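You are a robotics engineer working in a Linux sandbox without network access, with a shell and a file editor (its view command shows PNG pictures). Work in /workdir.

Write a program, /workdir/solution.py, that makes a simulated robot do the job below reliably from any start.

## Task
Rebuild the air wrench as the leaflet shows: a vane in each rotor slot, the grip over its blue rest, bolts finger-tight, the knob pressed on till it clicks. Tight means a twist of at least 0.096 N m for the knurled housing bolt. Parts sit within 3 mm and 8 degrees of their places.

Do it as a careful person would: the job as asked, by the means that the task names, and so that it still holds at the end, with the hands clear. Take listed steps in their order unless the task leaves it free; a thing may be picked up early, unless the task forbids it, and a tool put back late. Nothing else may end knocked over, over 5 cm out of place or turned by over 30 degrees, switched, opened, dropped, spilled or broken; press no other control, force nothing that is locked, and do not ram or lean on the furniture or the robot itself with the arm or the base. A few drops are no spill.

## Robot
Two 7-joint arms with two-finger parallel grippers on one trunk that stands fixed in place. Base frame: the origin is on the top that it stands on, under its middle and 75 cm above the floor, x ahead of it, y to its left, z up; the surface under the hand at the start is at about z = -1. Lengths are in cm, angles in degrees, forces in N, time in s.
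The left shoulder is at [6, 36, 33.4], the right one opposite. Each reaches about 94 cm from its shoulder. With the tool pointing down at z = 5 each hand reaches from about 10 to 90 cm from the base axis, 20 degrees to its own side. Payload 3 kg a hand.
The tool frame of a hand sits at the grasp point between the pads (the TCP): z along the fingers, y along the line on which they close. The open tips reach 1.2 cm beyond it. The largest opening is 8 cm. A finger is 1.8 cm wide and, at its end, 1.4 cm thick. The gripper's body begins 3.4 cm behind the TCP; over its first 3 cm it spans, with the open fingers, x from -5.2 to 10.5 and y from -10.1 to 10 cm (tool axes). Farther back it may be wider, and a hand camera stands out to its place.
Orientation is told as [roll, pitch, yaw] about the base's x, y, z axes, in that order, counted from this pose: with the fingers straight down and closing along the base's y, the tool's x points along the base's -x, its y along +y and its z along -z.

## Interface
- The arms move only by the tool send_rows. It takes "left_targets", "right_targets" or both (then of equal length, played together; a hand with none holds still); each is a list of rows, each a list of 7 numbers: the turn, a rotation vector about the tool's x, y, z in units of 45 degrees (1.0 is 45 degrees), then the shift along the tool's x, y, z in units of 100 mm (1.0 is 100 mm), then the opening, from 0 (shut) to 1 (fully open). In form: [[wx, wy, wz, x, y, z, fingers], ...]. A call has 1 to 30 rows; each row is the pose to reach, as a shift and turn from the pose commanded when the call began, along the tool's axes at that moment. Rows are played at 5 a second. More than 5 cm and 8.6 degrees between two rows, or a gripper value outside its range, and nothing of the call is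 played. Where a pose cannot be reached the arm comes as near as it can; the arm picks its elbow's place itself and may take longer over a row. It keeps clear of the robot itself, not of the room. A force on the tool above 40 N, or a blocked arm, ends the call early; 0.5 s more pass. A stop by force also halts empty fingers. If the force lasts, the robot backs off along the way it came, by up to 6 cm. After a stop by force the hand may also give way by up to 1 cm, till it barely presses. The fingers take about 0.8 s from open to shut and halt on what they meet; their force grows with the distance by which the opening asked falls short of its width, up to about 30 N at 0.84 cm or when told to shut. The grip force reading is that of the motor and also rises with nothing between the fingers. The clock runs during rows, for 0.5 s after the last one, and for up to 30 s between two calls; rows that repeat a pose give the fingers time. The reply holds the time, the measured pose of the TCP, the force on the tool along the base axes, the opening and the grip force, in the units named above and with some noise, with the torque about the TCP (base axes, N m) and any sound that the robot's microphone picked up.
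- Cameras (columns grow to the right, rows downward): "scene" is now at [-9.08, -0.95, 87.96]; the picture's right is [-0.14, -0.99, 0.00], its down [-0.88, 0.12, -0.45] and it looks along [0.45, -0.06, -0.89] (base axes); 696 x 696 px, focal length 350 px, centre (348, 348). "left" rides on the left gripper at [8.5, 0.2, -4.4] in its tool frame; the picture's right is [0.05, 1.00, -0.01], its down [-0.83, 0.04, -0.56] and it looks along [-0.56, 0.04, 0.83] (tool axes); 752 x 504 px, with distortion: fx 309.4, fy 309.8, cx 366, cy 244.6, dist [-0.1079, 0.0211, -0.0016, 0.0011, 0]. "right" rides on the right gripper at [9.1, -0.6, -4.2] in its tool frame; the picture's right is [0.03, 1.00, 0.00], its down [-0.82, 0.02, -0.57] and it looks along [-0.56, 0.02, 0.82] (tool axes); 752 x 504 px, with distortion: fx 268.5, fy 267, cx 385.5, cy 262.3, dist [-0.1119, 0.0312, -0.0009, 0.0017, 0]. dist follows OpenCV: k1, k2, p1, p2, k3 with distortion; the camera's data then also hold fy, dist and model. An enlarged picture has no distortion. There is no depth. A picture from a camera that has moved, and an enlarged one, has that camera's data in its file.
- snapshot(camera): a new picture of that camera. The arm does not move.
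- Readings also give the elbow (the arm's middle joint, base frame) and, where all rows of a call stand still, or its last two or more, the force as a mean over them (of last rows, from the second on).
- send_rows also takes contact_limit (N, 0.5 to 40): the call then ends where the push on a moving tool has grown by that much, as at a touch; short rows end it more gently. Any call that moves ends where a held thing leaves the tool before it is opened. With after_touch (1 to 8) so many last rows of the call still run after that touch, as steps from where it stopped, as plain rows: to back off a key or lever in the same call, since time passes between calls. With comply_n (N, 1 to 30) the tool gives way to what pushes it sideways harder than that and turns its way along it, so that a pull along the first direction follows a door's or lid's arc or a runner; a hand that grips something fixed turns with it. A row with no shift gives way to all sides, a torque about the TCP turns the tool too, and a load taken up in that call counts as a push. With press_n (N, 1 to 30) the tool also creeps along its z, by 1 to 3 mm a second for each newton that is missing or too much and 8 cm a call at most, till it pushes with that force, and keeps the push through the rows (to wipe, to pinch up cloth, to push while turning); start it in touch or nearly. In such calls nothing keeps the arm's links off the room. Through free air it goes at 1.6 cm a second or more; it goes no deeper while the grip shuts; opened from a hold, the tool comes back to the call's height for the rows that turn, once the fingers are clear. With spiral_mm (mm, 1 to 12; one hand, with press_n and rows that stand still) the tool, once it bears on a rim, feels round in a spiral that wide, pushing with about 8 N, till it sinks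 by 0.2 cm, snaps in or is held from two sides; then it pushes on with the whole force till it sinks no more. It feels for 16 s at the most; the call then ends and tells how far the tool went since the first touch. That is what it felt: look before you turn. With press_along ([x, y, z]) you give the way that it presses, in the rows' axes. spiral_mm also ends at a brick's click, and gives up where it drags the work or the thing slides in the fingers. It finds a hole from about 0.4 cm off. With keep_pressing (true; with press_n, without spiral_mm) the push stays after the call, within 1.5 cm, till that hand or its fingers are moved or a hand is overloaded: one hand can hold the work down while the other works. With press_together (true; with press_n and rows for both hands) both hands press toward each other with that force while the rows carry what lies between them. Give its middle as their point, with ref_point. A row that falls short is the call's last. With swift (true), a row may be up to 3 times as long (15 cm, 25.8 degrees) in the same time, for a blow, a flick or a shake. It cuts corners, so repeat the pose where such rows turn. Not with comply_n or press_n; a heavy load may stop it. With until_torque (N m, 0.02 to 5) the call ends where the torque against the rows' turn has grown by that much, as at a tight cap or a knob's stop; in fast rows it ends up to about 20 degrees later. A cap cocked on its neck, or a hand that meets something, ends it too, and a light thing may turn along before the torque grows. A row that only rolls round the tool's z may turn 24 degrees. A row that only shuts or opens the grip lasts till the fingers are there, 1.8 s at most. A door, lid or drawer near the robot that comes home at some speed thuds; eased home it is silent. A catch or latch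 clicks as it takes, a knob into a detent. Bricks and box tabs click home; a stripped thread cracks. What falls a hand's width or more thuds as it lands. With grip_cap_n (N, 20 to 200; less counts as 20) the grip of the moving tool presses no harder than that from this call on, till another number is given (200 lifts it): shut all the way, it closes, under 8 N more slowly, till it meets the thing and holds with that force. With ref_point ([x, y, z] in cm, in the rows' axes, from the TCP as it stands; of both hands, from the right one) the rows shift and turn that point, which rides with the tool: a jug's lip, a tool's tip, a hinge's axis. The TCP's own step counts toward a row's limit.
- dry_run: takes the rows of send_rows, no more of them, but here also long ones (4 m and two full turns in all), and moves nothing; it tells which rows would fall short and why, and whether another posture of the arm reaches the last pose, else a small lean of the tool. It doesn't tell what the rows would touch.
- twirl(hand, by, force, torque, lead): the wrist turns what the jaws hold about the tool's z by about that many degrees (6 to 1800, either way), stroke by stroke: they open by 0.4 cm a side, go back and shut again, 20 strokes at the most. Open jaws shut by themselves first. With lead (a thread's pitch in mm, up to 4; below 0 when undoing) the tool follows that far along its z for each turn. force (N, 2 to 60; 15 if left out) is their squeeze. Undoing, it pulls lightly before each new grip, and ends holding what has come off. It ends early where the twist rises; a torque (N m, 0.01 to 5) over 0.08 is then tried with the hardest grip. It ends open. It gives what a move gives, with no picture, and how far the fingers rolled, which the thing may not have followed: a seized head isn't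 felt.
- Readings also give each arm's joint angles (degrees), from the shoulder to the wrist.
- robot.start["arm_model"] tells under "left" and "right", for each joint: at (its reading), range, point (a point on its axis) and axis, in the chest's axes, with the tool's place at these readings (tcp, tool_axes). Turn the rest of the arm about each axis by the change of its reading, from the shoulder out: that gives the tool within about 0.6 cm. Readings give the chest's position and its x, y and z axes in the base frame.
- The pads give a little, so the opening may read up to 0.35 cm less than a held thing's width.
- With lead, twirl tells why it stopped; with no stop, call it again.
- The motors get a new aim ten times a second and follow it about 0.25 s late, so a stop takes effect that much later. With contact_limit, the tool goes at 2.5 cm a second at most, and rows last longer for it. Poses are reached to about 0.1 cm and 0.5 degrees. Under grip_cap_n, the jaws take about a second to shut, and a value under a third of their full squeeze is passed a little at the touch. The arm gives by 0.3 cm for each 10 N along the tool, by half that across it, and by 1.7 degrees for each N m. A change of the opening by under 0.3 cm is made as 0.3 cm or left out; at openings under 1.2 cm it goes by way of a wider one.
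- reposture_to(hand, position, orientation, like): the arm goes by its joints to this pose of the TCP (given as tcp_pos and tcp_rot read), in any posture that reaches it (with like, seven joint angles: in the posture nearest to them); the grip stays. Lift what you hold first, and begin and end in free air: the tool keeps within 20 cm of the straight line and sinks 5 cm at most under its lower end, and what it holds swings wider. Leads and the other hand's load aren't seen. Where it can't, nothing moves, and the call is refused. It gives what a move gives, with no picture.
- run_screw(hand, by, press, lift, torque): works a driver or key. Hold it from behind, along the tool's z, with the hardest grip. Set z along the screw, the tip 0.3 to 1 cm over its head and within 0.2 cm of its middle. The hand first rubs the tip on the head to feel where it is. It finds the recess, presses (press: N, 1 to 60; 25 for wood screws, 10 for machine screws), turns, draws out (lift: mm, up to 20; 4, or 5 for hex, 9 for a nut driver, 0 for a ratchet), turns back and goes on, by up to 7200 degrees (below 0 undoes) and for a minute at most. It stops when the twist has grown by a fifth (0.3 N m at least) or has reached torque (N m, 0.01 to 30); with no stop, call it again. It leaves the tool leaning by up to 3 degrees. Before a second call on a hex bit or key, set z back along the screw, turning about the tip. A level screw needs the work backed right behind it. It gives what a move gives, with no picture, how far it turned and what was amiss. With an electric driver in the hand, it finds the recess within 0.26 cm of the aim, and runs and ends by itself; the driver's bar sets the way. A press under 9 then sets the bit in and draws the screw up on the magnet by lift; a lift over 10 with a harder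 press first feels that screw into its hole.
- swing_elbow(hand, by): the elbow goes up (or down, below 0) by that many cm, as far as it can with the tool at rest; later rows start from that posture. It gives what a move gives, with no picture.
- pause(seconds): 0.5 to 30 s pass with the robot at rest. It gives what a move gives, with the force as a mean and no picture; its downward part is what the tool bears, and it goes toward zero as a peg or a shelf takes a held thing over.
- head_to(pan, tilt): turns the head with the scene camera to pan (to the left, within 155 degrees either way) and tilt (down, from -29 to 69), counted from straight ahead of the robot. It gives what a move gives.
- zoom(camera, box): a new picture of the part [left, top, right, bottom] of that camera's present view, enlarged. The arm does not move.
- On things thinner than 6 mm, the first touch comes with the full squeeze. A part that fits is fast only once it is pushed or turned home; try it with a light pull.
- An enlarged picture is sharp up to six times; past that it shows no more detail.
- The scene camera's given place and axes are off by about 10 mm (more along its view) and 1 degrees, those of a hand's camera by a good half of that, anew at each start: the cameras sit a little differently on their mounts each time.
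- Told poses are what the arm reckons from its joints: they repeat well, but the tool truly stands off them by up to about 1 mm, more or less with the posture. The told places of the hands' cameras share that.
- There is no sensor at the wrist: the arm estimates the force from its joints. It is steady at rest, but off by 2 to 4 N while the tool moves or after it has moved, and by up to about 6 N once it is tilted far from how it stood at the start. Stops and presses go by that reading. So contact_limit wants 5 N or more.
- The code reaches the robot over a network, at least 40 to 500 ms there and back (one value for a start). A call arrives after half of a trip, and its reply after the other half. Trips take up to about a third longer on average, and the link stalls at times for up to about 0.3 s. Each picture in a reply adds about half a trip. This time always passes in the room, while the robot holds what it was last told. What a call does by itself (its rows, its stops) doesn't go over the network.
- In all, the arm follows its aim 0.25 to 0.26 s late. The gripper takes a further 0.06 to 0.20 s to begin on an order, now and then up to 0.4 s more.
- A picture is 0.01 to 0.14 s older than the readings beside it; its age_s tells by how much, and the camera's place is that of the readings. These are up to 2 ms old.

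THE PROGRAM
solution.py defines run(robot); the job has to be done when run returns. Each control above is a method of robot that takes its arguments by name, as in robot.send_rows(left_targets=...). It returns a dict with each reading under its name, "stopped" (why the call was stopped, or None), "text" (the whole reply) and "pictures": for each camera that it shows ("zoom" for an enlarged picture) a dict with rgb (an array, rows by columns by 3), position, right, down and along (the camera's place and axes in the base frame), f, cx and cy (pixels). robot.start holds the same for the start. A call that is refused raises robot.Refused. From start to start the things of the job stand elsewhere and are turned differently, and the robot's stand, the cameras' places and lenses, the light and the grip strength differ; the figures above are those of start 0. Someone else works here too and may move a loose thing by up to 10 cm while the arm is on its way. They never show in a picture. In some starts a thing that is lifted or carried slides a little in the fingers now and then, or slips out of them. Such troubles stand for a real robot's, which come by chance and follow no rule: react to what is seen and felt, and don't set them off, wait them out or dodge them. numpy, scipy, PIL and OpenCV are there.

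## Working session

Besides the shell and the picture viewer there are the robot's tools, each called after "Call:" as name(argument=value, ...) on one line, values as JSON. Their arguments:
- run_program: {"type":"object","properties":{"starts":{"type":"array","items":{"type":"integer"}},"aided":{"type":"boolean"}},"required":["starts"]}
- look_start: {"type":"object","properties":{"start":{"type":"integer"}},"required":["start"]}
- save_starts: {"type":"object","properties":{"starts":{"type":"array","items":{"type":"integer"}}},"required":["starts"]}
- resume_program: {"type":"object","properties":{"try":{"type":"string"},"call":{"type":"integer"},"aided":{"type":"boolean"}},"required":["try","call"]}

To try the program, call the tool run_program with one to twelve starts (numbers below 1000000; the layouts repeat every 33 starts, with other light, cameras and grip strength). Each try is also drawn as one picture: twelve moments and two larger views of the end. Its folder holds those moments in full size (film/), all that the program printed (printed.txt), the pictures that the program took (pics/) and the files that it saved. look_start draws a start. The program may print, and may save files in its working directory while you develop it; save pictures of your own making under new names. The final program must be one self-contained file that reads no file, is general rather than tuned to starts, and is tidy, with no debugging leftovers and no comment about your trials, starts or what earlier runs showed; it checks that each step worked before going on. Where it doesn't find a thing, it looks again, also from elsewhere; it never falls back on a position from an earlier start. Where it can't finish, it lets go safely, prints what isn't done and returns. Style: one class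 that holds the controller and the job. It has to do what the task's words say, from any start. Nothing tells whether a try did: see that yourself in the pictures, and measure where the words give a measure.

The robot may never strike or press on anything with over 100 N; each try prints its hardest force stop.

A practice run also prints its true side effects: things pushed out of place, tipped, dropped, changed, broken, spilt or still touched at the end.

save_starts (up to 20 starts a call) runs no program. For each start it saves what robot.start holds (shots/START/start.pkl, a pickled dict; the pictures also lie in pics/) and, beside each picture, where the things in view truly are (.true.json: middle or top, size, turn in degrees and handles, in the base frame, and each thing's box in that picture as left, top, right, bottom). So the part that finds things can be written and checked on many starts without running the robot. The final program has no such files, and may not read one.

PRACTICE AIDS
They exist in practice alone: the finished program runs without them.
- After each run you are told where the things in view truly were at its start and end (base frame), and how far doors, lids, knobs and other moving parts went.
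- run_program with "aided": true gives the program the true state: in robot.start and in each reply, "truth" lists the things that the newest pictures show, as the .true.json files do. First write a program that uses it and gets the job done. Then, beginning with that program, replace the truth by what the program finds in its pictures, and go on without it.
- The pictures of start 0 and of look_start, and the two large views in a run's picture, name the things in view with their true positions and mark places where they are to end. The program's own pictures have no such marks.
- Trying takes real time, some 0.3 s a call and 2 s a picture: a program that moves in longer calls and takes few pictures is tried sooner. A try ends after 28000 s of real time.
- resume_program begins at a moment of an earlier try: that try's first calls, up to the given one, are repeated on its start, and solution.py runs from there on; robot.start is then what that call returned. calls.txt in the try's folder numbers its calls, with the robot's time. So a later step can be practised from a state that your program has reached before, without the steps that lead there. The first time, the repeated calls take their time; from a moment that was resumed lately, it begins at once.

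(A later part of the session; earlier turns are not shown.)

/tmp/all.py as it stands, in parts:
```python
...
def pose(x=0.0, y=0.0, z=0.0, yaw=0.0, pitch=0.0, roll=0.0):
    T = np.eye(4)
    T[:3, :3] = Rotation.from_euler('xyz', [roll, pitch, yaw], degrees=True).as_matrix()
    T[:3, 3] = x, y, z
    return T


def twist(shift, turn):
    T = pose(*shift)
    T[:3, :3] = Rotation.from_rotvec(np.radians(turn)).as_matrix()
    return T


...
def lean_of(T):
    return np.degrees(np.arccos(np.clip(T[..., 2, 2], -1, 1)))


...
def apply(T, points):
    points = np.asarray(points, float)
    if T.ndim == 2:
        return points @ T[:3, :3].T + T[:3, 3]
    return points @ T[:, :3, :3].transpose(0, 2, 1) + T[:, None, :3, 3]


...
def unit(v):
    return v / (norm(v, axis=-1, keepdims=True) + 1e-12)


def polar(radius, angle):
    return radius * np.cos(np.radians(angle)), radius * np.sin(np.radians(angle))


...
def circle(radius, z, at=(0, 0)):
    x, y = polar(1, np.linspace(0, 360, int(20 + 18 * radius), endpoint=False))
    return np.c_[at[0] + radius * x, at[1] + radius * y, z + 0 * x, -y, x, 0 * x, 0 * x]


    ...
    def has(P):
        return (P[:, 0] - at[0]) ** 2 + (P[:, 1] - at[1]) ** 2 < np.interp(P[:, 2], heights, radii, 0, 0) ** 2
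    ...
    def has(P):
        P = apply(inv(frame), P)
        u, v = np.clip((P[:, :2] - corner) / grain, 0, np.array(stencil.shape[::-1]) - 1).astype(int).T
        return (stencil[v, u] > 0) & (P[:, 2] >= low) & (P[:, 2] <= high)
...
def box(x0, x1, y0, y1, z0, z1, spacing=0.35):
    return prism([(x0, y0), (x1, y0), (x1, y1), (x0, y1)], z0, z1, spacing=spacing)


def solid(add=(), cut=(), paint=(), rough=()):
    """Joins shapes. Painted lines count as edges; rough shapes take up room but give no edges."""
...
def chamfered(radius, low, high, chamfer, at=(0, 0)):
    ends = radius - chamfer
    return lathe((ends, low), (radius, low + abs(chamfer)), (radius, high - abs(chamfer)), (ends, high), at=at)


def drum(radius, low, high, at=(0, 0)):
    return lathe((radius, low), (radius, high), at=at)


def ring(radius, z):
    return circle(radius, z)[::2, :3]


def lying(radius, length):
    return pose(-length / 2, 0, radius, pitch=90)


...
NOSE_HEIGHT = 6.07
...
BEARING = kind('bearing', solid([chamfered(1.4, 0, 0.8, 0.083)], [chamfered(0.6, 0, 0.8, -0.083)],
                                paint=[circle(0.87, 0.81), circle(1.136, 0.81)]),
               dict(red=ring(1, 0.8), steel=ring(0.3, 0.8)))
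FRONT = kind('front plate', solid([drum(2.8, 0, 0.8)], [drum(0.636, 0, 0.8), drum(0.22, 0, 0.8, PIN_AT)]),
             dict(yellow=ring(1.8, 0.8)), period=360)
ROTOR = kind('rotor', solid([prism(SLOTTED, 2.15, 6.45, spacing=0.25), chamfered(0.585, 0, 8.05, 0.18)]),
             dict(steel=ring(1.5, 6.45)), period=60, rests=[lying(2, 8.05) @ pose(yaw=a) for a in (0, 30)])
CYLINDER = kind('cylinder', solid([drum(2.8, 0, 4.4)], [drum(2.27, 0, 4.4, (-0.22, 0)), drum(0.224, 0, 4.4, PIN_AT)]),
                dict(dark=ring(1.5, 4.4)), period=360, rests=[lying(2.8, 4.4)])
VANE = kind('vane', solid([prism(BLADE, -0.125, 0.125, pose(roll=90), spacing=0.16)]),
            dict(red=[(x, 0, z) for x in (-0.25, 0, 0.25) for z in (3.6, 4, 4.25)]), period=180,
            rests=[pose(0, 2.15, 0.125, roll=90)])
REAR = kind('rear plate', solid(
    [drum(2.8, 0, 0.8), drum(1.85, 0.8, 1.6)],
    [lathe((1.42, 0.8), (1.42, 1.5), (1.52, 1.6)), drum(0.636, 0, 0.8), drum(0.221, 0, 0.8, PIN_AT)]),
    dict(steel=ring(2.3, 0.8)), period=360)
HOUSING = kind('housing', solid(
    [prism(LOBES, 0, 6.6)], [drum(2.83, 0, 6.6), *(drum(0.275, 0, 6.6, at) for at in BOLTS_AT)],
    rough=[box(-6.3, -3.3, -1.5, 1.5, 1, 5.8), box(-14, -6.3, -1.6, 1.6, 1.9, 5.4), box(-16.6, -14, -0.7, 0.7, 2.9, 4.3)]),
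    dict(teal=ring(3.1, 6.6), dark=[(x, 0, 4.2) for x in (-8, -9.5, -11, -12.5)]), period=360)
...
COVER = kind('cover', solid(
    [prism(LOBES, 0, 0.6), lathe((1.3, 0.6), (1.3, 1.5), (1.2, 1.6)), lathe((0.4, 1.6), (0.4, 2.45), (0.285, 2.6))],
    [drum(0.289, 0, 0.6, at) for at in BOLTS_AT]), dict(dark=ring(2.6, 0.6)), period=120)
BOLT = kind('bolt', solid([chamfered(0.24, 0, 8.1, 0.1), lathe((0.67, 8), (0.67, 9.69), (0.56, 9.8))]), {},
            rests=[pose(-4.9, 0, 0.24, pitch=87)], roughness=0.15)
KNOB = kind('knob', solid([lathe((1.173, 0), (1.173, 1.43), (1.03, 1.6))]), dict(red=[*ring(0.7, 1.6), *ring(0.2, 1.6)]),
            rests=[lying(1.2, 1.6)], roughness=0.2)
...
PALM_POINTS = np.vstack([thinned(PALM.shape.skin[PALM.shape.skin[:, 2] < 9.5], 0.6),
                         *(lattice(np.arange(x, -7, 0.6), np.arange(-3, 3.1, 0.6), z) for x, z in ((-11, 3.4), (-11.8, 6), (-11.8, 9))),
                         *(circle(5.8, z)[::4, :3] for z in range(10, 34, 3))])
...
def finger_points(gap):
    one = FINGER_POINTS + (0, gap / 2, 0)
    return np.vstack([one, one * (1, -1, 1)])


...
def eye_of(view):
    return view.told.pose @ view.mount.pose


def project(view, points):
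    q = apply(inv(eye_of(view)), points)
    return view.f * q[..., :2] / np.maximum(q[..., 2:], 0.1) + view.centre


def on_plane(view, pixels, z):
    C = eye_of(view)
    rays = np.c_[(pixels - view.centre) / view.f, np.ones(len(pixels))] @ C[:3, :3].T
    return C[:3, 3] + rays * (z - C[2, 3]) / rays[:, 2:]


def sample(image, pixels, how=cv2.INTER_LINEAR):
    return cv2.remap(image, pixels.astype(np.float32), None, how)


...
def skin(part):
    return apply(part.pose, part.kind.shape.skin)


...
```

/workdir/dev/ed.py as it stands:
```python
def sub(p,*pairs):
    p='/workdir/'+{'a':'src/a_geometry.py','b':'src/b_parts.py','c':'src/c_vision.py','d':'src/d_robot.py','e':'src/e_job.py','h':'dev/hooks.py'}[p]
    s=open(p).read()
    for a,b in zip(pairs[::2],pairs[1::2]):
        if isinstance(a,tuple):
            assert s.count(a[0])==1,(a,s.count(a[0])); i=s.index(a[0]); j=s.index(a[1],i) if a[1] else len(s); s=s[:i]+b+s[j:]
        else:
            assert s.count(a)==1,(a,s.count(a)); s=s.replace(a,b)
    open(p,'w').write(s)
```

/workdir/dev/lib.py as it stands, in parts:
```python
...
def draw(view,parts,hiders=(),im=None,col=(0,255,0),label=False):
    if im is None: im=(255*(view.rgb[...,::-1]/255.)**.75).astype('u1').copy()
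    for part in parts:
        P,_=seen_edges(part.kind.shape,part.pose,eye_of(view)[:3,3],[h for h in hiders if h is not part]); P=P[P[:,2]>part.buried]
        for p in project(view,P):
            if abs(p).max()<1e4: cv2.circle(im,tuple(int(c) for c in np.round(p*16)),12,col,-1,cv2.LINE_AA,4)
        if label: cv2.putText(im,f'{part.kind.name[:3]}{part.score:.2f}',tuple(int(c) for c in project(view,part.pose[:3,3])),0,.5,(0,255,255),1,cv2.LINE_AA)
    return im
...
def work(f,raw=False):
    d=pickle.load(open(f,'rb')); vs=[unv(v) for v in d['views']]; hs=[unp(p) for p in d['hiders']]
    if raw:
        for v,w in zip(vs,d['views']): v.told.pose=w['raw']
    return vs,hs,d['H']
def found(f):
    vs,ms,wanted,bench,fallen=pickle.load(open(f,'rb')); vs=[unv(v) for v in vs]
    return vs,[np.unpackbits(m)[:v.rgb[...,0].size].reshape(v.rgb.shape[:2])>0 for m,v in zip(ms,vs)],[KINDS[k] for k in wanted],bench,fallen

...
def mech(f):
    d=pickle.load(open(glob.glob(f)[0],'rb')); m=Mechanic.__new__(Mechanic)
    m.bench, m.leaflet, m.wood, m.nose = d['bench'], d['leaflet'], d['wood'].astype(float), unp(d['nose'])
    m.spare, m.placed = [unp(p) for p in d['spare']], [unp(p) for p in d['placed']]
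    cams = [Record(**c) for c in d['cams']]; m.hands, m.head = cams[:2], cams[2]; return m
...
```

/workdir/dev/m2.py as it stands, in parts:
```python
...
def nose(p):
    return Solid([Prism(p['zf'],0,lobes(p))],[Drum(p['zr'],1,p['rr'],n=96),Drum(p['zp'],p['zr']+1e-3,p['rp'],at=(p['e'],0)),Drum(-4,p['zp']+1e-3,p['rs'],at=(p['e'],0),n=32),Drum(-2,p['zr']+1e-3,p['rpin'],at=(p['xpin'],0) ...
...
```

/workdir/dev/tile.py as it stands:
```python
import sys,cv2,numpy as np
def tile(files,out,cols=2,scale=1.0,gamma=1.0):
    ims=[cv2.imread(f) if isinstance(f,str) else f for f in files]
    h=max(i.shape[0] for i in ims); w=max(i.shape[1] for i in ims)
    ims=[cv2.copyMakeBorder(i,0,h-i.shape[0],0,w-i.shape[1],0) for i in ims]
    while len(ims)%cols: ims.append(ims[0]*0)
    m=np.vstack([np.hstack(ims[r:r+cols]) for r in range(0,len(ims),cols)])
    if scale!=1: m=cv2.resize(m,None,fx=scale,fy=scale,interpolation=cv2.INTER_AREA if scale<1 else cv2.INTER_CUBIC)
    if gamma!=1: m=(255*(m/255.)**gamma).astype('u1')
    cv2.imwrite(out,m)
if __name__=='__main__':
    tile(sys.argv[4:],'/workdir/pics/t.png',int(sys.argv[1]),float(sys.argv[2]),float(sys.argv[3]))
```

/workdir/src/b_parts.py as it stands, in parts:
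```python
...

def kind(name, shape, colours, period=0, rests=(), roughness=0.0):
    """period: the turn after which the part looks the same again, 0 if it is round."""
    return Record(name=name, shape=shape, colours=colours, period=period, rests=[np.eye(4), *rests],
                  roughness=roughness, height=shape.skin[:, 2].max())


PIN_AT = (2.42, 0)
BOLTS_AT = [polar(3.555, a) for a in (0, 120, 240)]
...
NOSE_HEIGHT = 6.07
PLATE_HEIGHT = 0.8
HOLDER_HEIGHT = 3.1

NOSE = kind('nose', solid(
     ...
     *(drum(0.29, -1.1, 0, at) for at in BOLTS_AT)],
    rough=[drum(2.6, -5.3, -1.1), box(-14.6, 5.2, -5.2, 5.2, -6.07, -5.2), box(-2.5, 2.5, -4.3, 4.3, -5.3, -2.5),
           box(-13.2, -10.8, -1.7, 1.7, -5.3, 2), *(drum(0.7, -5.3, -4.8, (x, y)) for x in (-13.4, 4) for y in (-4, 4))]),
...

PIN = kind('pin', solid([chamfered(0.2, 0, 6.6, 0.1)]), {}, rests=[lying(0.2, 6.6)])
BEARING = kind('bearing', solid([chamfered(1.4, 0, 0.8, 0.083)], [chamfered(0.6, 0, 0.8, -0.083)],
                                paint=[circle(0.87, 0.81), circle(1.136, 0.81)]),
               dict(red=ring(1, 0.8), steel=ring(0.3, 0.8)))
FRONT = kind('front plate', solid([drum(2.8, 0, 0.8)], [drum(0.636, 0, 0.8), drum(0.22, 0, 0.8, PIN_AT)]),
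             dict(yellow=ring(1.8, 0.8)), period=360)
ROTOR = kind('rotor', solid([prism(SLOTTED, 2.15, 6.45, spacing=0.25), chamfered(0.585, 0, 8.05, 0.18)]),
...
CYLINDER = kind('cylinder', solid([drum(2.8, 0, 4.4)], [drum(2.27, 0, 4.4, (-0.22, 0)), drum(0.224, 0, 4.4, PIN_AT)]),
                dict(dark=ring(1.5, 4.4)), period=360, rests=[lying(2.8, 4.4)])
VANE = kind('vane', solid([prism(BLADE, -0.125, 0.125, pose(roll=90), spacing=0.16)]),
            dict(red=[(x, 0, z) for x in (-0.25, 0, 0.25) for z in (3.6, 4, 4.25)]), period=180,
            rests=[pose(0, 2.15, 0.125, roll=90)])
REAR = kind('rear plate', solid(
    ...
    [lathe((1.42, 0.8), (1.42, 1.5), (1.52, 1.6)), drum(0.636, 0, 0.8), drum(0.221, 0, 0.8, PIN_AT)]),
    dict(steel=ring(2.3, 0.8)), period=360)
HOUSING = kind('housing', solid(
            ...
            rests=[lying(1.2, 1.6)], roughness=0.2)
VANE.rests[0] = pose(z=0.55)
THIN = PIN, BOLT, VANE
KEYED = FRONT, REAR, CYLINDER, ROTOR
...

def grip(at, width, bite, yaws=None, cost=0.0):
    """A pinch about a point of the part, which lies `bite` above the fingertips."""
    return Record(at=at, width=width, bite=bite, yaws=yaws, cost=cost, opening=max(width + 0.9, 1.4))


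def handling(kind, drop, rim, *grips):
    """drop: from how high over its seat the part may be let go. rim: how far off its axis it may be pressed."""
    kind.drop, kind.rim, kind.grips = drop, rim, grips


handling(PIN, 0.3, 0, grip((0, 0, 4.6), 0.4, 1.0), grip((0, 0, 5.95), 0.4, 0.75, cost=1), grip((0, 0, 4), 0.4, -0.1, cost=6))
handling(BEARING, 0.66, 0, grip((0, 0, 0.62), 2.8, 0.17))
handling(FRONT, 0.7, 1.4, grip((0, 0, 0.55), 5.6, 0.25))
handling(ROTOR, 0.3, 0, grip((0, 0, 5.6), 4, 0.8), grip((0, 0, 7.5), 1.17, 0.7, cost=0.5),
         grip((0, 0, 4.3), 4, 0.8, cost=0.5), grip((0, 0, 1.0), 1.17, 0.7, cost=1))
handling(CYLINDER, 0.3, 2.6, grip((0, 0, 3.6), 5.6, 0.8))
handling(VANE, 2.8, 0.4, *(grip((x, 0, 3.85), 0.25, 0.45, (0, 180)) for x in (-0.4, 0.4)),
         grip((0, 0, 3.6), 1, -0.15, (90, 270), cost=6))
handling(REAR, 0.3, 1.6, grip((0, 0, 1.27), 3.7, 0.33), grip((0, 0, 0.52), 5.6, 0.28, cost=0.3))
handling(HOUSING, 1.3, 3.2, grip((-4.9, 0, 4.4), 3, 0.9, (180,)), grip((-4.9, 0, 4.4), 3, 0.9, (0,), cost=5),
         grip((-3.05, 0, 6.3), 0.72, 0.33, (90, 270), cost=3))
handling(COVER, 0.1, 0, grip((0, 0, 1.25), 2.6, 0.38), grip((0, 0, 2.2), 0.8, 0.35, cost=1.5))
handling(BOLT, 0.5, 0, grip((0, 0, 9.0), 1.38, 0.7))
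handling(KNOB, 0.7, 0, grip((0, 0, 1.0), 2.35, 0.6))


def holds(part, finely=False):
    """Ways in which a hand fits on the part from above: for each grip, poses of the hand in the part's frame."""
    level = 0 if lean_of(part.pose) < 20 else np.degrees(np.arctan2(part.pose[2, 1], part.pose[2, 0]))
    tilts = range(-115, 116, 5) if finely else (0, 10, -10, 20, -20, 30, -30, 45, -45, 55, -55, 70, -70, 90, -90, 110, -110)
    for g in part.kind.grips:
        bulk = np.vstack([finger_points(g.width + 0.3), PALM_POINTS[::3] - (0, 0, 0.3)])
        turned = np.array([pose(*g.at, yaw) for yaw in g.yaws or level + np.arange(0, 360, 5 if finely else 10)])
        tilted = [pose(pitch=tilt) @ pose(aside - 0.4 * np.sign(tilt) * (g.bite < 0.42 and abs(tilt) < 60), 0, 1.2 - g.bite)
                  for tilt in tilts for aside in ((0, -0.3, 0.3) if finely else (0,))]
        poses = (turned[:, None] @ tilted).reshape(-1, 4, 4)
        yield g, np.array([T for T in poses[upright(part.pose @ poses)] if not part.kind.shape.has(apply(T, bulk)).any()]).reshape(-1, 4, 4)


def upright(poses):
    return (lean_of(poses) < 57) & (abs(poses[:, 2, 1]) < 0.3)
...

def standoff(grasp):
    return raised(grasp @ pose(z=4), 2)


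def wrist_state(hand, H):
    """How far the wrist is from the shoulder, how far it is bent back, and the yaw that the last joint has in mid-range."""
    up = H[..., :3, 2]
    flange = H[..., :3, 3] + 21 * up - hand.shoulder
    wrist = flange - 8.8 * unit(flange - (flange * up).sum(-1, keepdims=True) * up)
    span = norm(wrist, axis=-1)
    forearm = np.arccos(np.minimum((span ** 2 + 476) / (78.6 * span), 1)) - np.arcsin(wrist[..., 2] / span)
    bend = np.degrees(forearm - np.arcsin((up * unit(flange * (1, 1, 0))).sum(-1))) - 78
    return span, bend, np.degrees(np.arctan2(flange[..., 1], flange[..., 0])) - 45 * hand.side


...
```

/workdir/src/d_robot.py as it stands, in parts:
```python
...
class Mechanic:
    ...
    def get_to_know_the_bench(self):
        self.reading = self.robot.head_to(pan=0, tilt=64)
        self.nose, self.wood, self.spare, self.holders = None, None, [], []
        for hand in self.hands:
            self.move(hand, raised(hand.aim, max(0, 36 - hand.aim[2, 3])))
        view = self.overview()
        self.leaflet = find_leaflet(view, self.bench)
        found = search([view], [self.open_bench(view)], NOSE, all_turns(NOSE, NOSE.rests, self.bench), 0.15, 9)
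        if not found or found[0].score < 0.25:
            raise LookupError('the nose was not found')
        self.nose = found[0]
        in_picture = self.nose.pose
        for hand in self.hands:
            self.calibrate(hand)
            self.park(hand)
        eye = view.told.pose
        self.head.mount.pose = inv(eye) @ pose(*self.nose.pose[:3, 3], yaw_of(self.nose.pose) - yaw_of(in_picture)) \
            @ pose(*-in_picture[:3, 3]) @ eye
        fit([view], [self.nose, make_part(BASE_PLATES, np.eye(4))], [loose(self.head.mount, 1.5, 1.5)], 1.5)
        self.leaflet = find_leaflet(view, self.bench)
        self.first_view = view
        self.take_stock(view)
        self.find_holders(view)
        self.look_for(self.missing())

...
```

View /workdir/pics/t.png

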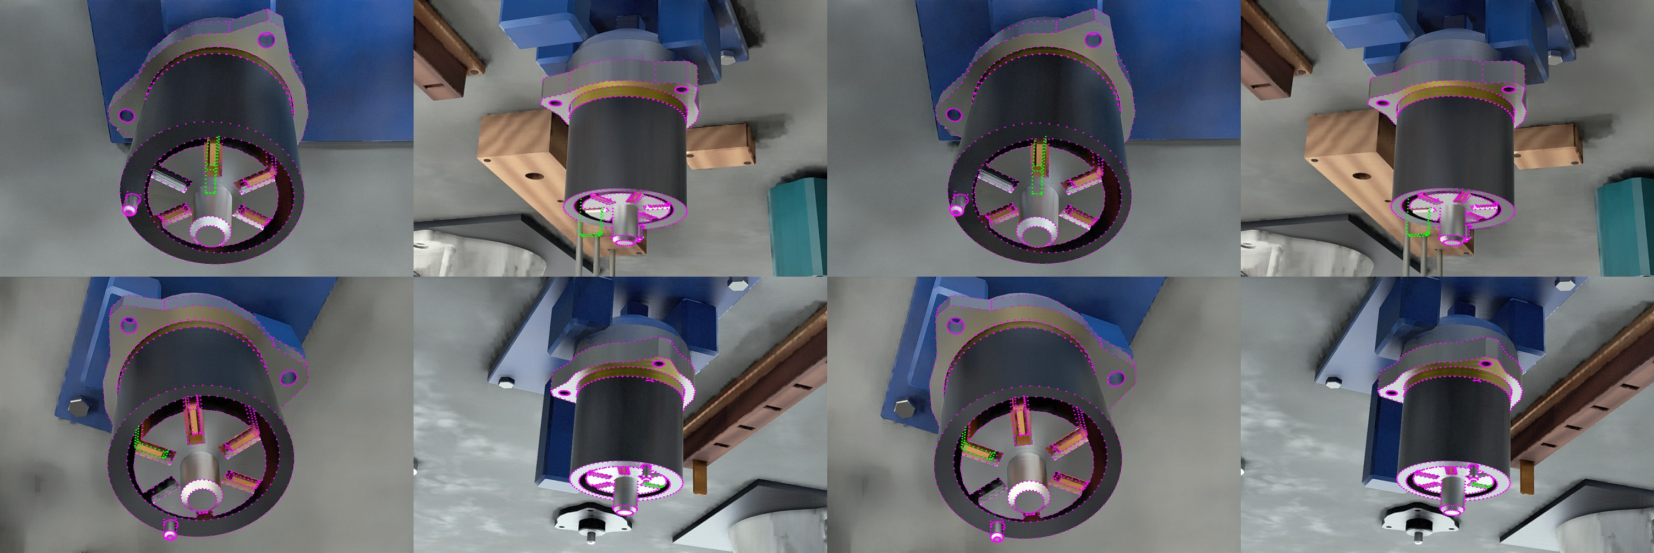

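```bash
cd /workdir/dev; cat > t15.py <<'E'
from lib import *
def box_pts(b,eye):
    out=[]
    lo,hi=np.array(b[::2]),np.array(b[1::2])
    for ax in range(3):
        o=[k for k in range(3) if k!=ax]
        for s in (0,1):
            for t in (0,1):
                p=np.zeros(3); p[o[0]]=(lo,hi)[s][o[0]]; p[o[1]]=(lo,hi)[t][o[1]]
                if (eye[o[0]]-p[o[0]])*(2*s-1)<0 and (eye[o[1]]-p[o[1]])*(2*t-1)<0: continue
                P=np.tile(p,(25,1)); P[:,ax]=np.linspace(lo[ax],hi[ax],27)[1:-1]; out.append((P,np.tile(np.eye(3)[ax],(25,1))))
    return np.vstack([o[0] for o in out]),np.vstack([o[1] for o in out])
def score(b,V):
    s=0
    for v,N in V:
        P,D=box_pts(b,apply(inv(N),eye_of(v)[:3,3])); uv=project(v,apply(N,P)); a=unit(project(v,apply(N,P+.01*D))-uv)[:,::-1]*(-1,1)*1.5
        A,B=sample(v.tone,(uv+a)[None]),sample(v.tone,(uv-a)[None]); c=norm(A-B,axis=2)*(np.minimum(A.min(2),B.min(2))>58); s+=(c/(c+20)).sum()
    return s
def views(k,starts):
    V=[]
    for s in starts:
        d=f'../runs/032_start{s}'; m=mech(d+'/s00*')
        for j in k: V+=[(v,m.nose.pose@pose(z=-NOSE_HEIGHT)) for v in found(sorted(glob.glob(d+'/f*.pkl'))[j])[0]]
    return V
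def opt(b,V,r=.6):
    b=list(b)
    for it in range(3):
        for k in (5,2,3,0,1):
            xs=b[k]+np.arange(-r,r,.03)/(it+1); b[k]=xs[np.argmax([score(b[:k]+[x]+b[k+1:],V) for x in xs])]
    print(np.round(b,2)); return b
def show(V,bs):
    out=[]
    for v,N in V:
        im=draw(v,[])
        for b in bs:
            for p in project(v,apply(N,box_pts(b,apply(inv(N),eye_of(v)[:3,3]))[0])): cv2.circle(im,tuple(int(c) for c in np.clip(p,-1e4,1e4)),2,(0,255,0),-1)
        k=520/max(im.shape); out.append(cv2.resize(im,None,fx=k,fy=k,interpolation=cv2.INTER_AREA))
    return out
V=views([1],(9,10,11,12,13)); ims=show(V[:3],[opt((-17.4,3.4,-12.9,-11.1,.5,2.7),V),opt((-18,4,-13.7,-10.3,0,.5),V)])
V=views([2],(9,10,11,12)); ims+=show(V[:3],[opt((10.8,33.5,-13.5,-8.5,0,3),V)])
m=mech('../runs/032_start1/s00*'); N=m.nose.pose@pose(z=-NOSE_HEIGHT); V=[(v,N) for v in found('../runs/032_start1/f0809.pkl')[0]]
for s in (9,10,11,12,13):
    d=f'../runs/032_start{s}'; m=mech(d+'/s00*'); V+=[(v,m.nose.pose@pose(z=-NOSE_HEIGHT)) for f in sorted(glob.glob(d+'/w*.pkl'))[0:12:5] for v in work(f)[0]]
bs=[opt(b,V,.9) for b in ((-14.5,5,-5,5,0,.8),(-2.2,2.2,-4.3,-2.6,.8,3.6),(-2.2,2.2,2.6,4.3,.8,3.6))]+[opt((-13,-11,-1.5,1.5,.8,8),V[:2])]
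ims+=show(V[:2]+V[3:4],bs); tile(ims,'../pics/t.png',3)
E
python3 t15.py
```

```text
[-17.49   3.48 -12.99 -11.02   0.5    2.32]
[-18.26   3.55 -13.79 -10.28   0.     0.6 ]
[ 10.69  33.29 -13.49  -8.48   0.     2.99]
[-13.52   5.95  -4.97   5.     0.     0.75]
[-2.15  2.17 -4.04 -4.    0.8   3.73]
[-2.19  2.18  2.21  4.2   0.8   3.79]
[-12.08 -11.61  -1.46   1.16   0.8    7.79]
```

View /workdir/pics/t.png

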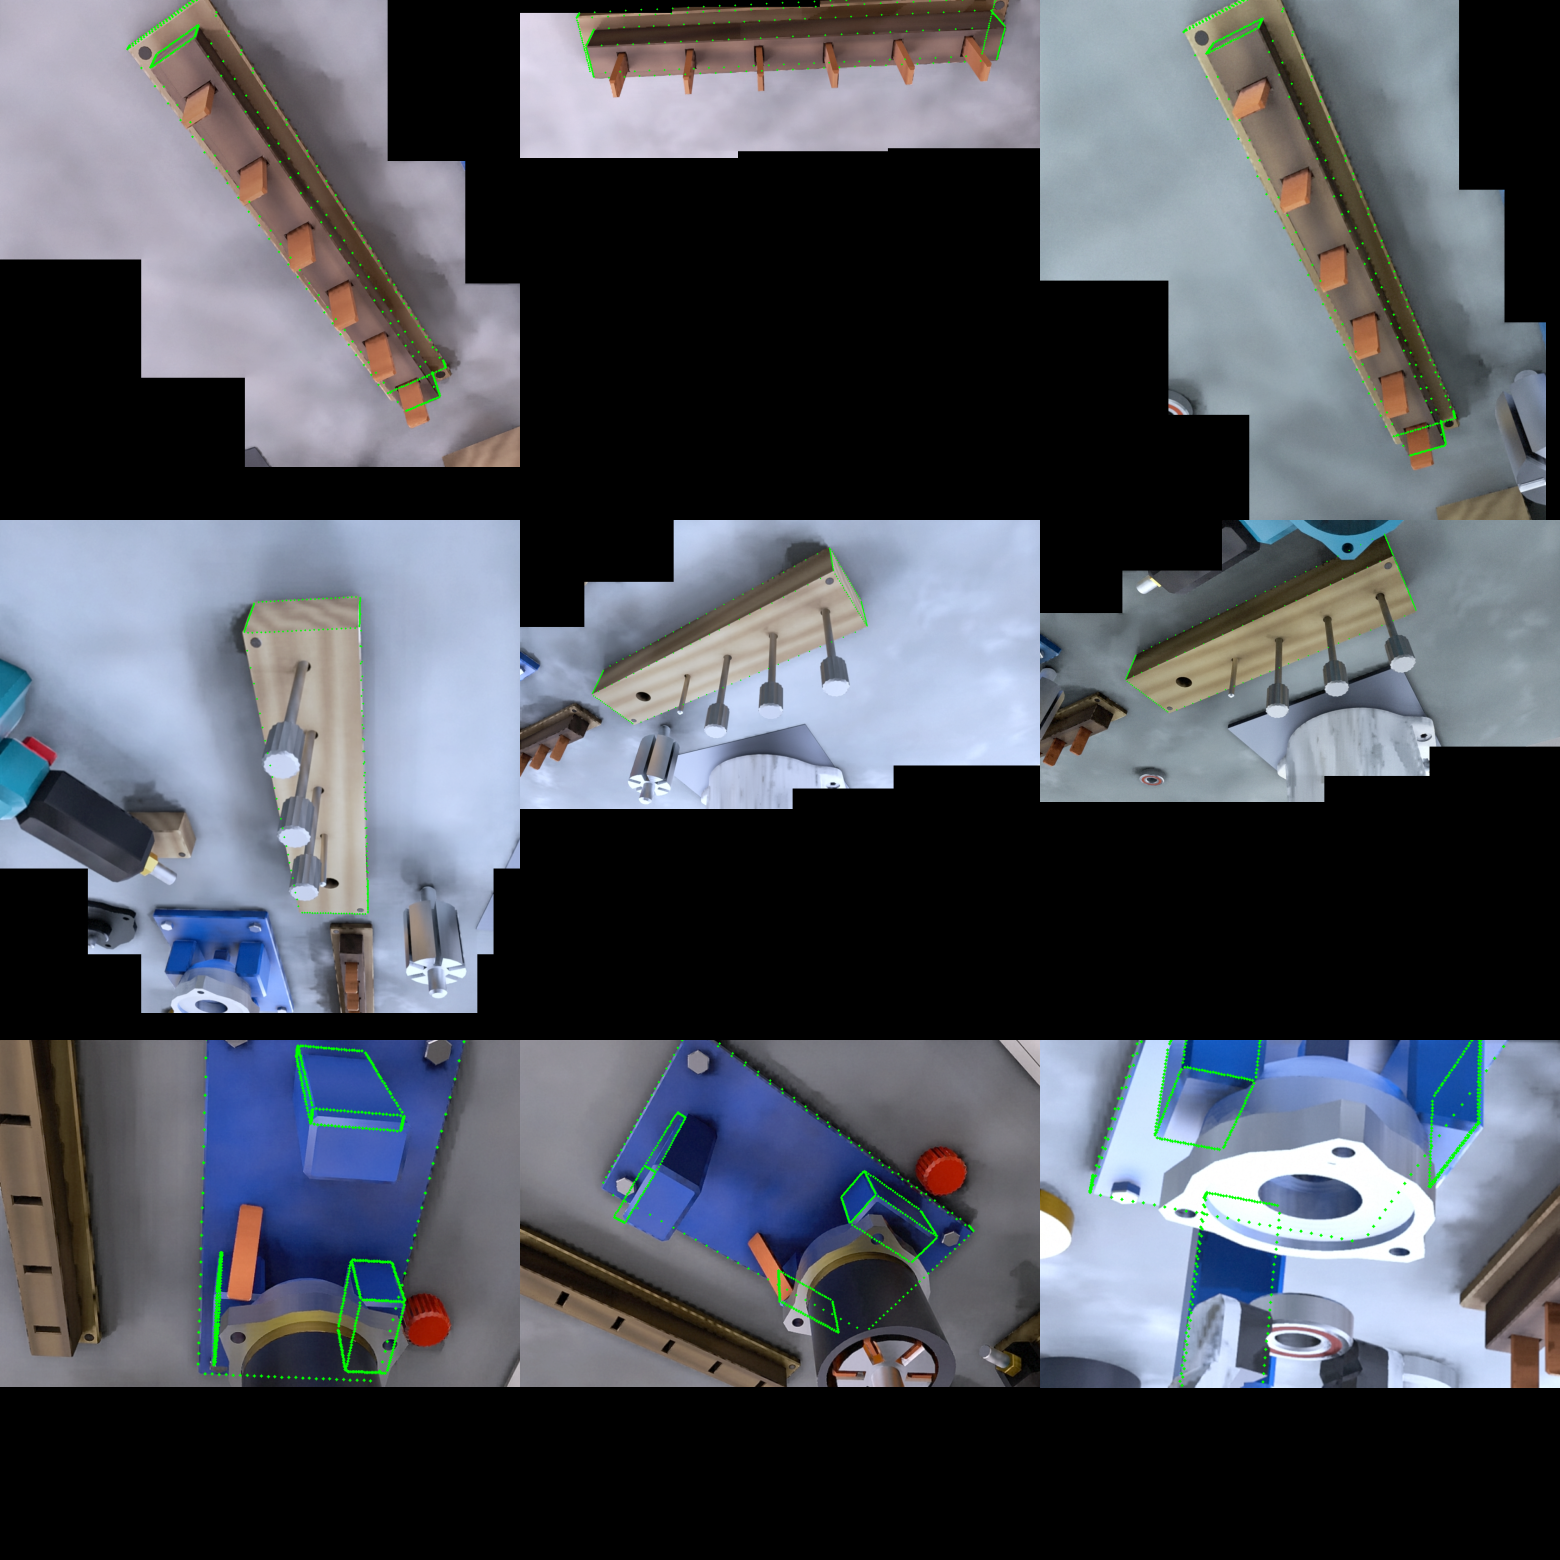

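```bash
cd /workdir/dev; sed -i '/^V=views(\[1\]/,$d' t15.py; cat >> t15.py <<'E'
m=mech('../runs/032_start1/s00*'); N=m.nose.pose@pose(z=-NOSE_HEIGHT); V=[(v,N) for v in found('../runs/032_start1/f0809.pkl')[0]]
b=opt((-11.7,-9.3,-1.5,1.5,.8,7.9),V,.5)
for (v,_),px in zip(V,([(551,14),(297,-3)],[(945-654,35),(826-654,238),(1353-654,323)])):
    k=(V[0][0].rgb.shape[1]+V[1][0].rgb.shape[1])/1500
    print(apply(inv(N),on_plane(v,np.array(px)*k,m.bench+1.2)).round(2))
E
python3 t15.py
cat > e3.py <<'E'
from ed import sub
sub('b',
('def kind(','PIN_AT ='),
'''def kind(name, shape, colours, period=0, rests=(), roughness=0.0, reversible=False):
    """period: the turn after which the part looks the same again, 0 if it is round."""
    return Record(name=name, shape=shape, colours=colours, period=period, rests=[np.eye(4), *rests], roughness=roughness,
                  reversible=reversible, height=shape.skin[:, 2].max())


''',
'''PLATE_HEIGHT = 0.8
HOLDER_HEIGHT = 3.1
''','',
('    rough=[drum(2.6, -5.3, -1.1)','NOSE.rests'),
'''    rough=[drum(3.1, -2.4, -1.1), box(-13.6, 6.1, -5.1, 5.1, -6.07, -5.28), box(-2.3, 2.3, -4.3, 4.3, -5.3, -2.2),
           box(-11.8, -9.2, -1.6, 1.6, -5.3, 2), *(drum(0.6, -5.3, -4.8, (x, y)) for x in (-12.5, 5) for y in (-4, 4))]),
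    dict(steel=ring(2.2, -0.3), blue=[(x, y, -5.3) for x in (-9.5, -8, -6.5) for y in (-3.5, 0, 3.5)]), period=360)
''',
'''
PIN = kind('pin', solid([chamfered(0.2, 0, 6.6, 0.1)]), {}, rests=[lying(0.2, 6.6)])
''','''RACK = kind('rack', solid([box(-10.5, 10.5, -1, 1, 0.6, 2.32), box(-11.26, 11.26, -1.75, 1.75, 0, 0.6)]), {}, period=180)
BLOCK = kind('block', solid([box(-11.3, 11.3, -2.5, 2.5, 0, 3)]), {}, period=180)

PIN = kind('pin', solid([chamfered(0.2, 0, 6.6, 0.1)]), {}, rests=[lying(0.2, 6.6)], reversible=True)
''',
"paint=[circle(0.87, 0.81), circle(1.136, 0.81)]),\n               dict(red=ring(1, 0.8), steel=ring(0.3, 0.8)))",
"paint=[circle(0.87, 0.81), circle(1.136, 0.81)]),\n               dict(red=ring(1, 0.8), steel=ring(0.3, 0.8)), reversible=True)",
"dict(yellow=ring(1.8, 0.8)), period=360)","dict(yellow=ring(1.8, 0.8)), period=360, reversible=True)",
"rests=[lying(2.8, 4.4)])","rests=[lying(2.8, 4.4)], reversible=True)",
"dict(red=[(x, 0, z) for x","dict(orange=[(x, 0, z) for x",
"rests=[pose(0, 2.15, 0.125, roll=90)])","rests=[pose(0, 2.15, 0.125, roll=90)], reversible=True)",
"    dict(steel=ring(2.3, 0.8)), period=360)","    dict(steel=ring(2.3, 0.8)), period=360, rests=[lying(2.8, 1.6)])",
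"VANE.rests[0] = pose(z=0.55)\n","",
('def grip(','def standoff'),
'''def grip(at, width, bite, yaws=None, cost=0.0):
    """A pinch about a point of the part, or a height on its axis. That point lies `bite` above the fingertips."""
    return Record(at=at if np.ndim(at) else (0, 0, at), width=width, bite=bite, yaws=yaws, cost=cost,
                  opening=np.clip(width + 0.9, 1.4, 8))


def handling(kind, drop, rim, *grips, fallen):
    """drop: from how high over its seat the part may be let go. rim: how far off its axis it may be pressed."""
    kind.drop, kind.rim, kind.grips, kind.fallen_grips = drop, rim, grips, fallen


ENDS, FACES, EDGES = 'ends', (0, 180), (90, 270)
handling(PIN, 0.3, 0, grip(4.6, 0.4, 1.0), grip(5.95, 0.4, 0.75, cost=1),
         fallen=[grip(5.9, 0.4, 0.2), grip(4.6, 0.4, 0.2, cost=0.5), grip(3.3, 0.4, 0.2), grip(3.3, 6.6, 0.2, ENDS, 2)])
handling(BEARING, 0.66, 0, grip(0.62, 2.8, 0.17), fallen=[grip(0.4, 2.8, 0.3), grip(0.4, 0.8, 0.3, ENDS)])
handling(FRONT, 0.7, 1.4, grip(0.55, 5.6, 0.25), fallen=[grip(0.4, 5.6, 0.5), grip(0.4, 0.8, -1, ENDS)])
handling(ROTOR, 0.3, 0, grip(5.6, 4, 0.8), grip(7.5, 1.17, 0.7, cost=0.5),
         fallen=[grip(5.6, 4, 1.1), grip(4.3, 4, 1.1, cost=0.5), grip(7.4, 1.17, 0.9, cost=0.5), grip(1, 1.17, 0.8, cost=1),
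                 grip(4.3, 4, 0.5, cost=2)])
handling(CYLINDER, 0.3, 2.6, grip(3.6, 5.6, 0.8), fallen=[grip(3.2, 5.6, 1), grip(2.2, 4.4, 0, ENDS)])
handling(VANE, 3.1, 0.4, *(grip((x, 0, 3.85), 0.25, 0.45, FACES) for x in (-0.4, 0.4)),
         fallen=[grip(3.9, 1, 0.125, EDGES), grip(3, 1, 0.125, EDGES), grip(2.15, 1, 0.125, EDGES), grip(2.15, 4.3, 0.125, ENDS, 1),
                 grip(3.8, 0.25, 0.45, FACES), grip(2.15, 0.25, 0.3, FACES)])
handling(REAR, 0.3, 1.6, grip(1.27, 3.7, 0.33), grip(0.52, 5.6, 0.28, cost=0.3), fallen=[grip(0.4, 5.6, 0.7), grip(1.2, 3.7, 0.4)])
handling(HOUSING, 1.3, 3.2, grip((-4.9, 0, 4.4), 3, 0.9, (180,)), grip((-4.9, 0, 4.4), 3, 0.9, (0,), cost=5),
         grip((-3.05, 0, 6.3), 0.72, 0.33, EDGES, cost=3),
         fallen=[grip((-4.9, 0, 3.4), 3, 0.9, FACES), grip((-5.3, 0, 3.4), 4.8, 0.8, ENDS), grip((-9, 0, 3.6), 3.2, 0.9, FACES, 3)])
handling(COVER, 0.1, 0, grip(1.25, 2.6, 0.38), grip(2.2, 0.8, 0.35, cost=1.5),
         fallen=[grip(1.3, 2.6, 0.4), grip(2.2, 0.8, 0.5, cost=1),
                 *(grip((*polar(0.42, a), 0.3), 7.6, 0.5, (a + 90, a + 270), 3) for a in (0, 120, 240))])
handling(BOLT, 0.5, 0, grip(9, 1.38, 0.7),
         fallen=[grip(8.9, 1.38, 0.6), *(grip(z, 0.48, 0.25, cost=2) for z in (6.5, 4, 1))])
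handling(KNOB, 0.7, 0, grip(1, 2.35, 0.6), fallen=[grip(0.8, 2.35, 0.7), grip(0.8, 1.6, 0.6, ENDS, 1)])


def holds(part, finely=False):
    """Ways in which a hand fits on the part from above: for each grip, poses of the hand in the part's frame."""
    fallen, up = lean_of(part.pose) > 20, part.pose[2, :3]
    tilts = range(-55, 56, 5) if finely or fallen else (0, 10, -10, 20, -20, 30, -30, 45, -45, 55, -55)
    shifts = [pose(aside) for aside in ((0, -0.3, 0.3) if finely else (0,))]
    for g in part.kind.fallen_grips if fallen else part.kind.grips:
        if g.yaws is ENDS:
            turned = [pose(*g.at, roll=roll) for roll in (-90, 90)]
        else:
            level = fallen * np.degrees(np.arctan2(up[1], up[0]))
            turned = [pose(*g.at, yaw) for yaw in g.yaws or level + np.arange(0, 360, 5 if finely else 10)]
        if fallen:
            turned = [T @ pose(pitch=np.degrees(np.arctan2(up @ T[:3, 0], up @ T[:3, 2]))) for T in turned]
            tilted = [pose(z=-g.bite, pitch=tilt) @ shift @ pose(-np.clip(tilt / 20, -0.9, 0.9), 0, 1.2)
                      for tilt in tilts for shift in ([np.eye(4)] if tilt else [pose(x) for x in (0, -0.6, 0.6)])]
        else:
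            tilted = [pose(pitch=tilt) @ shift @ pose(-0.4 * np.sign(tilt) * (g.bite < 0.42), 0, 1.2 - g.bite)
                      for tilt in tilts for shift in shifts]
        poses = (np.array(turned)[:, None] @ tilted).reshape(-1, 4, 4)
        bulk = np.vstack([finger_points(g.width + 0.3), PALM_POINTS[::3] - (0, 0, 0.3)])
        yield g, np.reshape([T for T in poses[upright(part.pose @ poses)] if not part.kind.shape.has(apply(T, bulk)).any()], (-1, 4, 4))


def upright(poses):
    return (lean_of(poses) < 57) & (abs(poses[:, 2, 1]) < 0.5)


def squared(held, g):
    """How a part comes to lie in the hand as the flat pads close on it."""
    if g.yaws is ENDS:
        across = held[:3, 2]
    else:
        across = held[:3, :3] @ pose(yaw=g.yaws[0])[:3, 1] if g.yaws else unit((0, 1, 0) - held[1, 2] * held[:3, 2])
    pinch = apply(held, g.at)
    return twist(pinch * (1, 0, 1), np.degrees(np.cross(across, (0, np.sign(across[1]), 0)))) @ pose(*-pinch) @ held


''',
"bend = np.degrees(forearm - np.arcsin((up * unit(flange * (1, 1, 0))).sum(-1))) - 78",
"bend = np.degrees(forearm - np.arcsin(0.999 * (up * unit(flange * (1, 1, 0))).sum(-1))) - 78")
E
cp -r ../src ../src_032; python3 e3.py
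```

```text
[-11.61  -9.96  -1.48   1.53   0.8    7.66]
[[-12.43   3.92   1.2 ]
 [-12.26  -3.84   1.2 ]]
[[-12.41   3.98   1.2 ]
 [-12.43  -3.83   1.2 ]
 [  4.75   3.9    1.2 ]]
```

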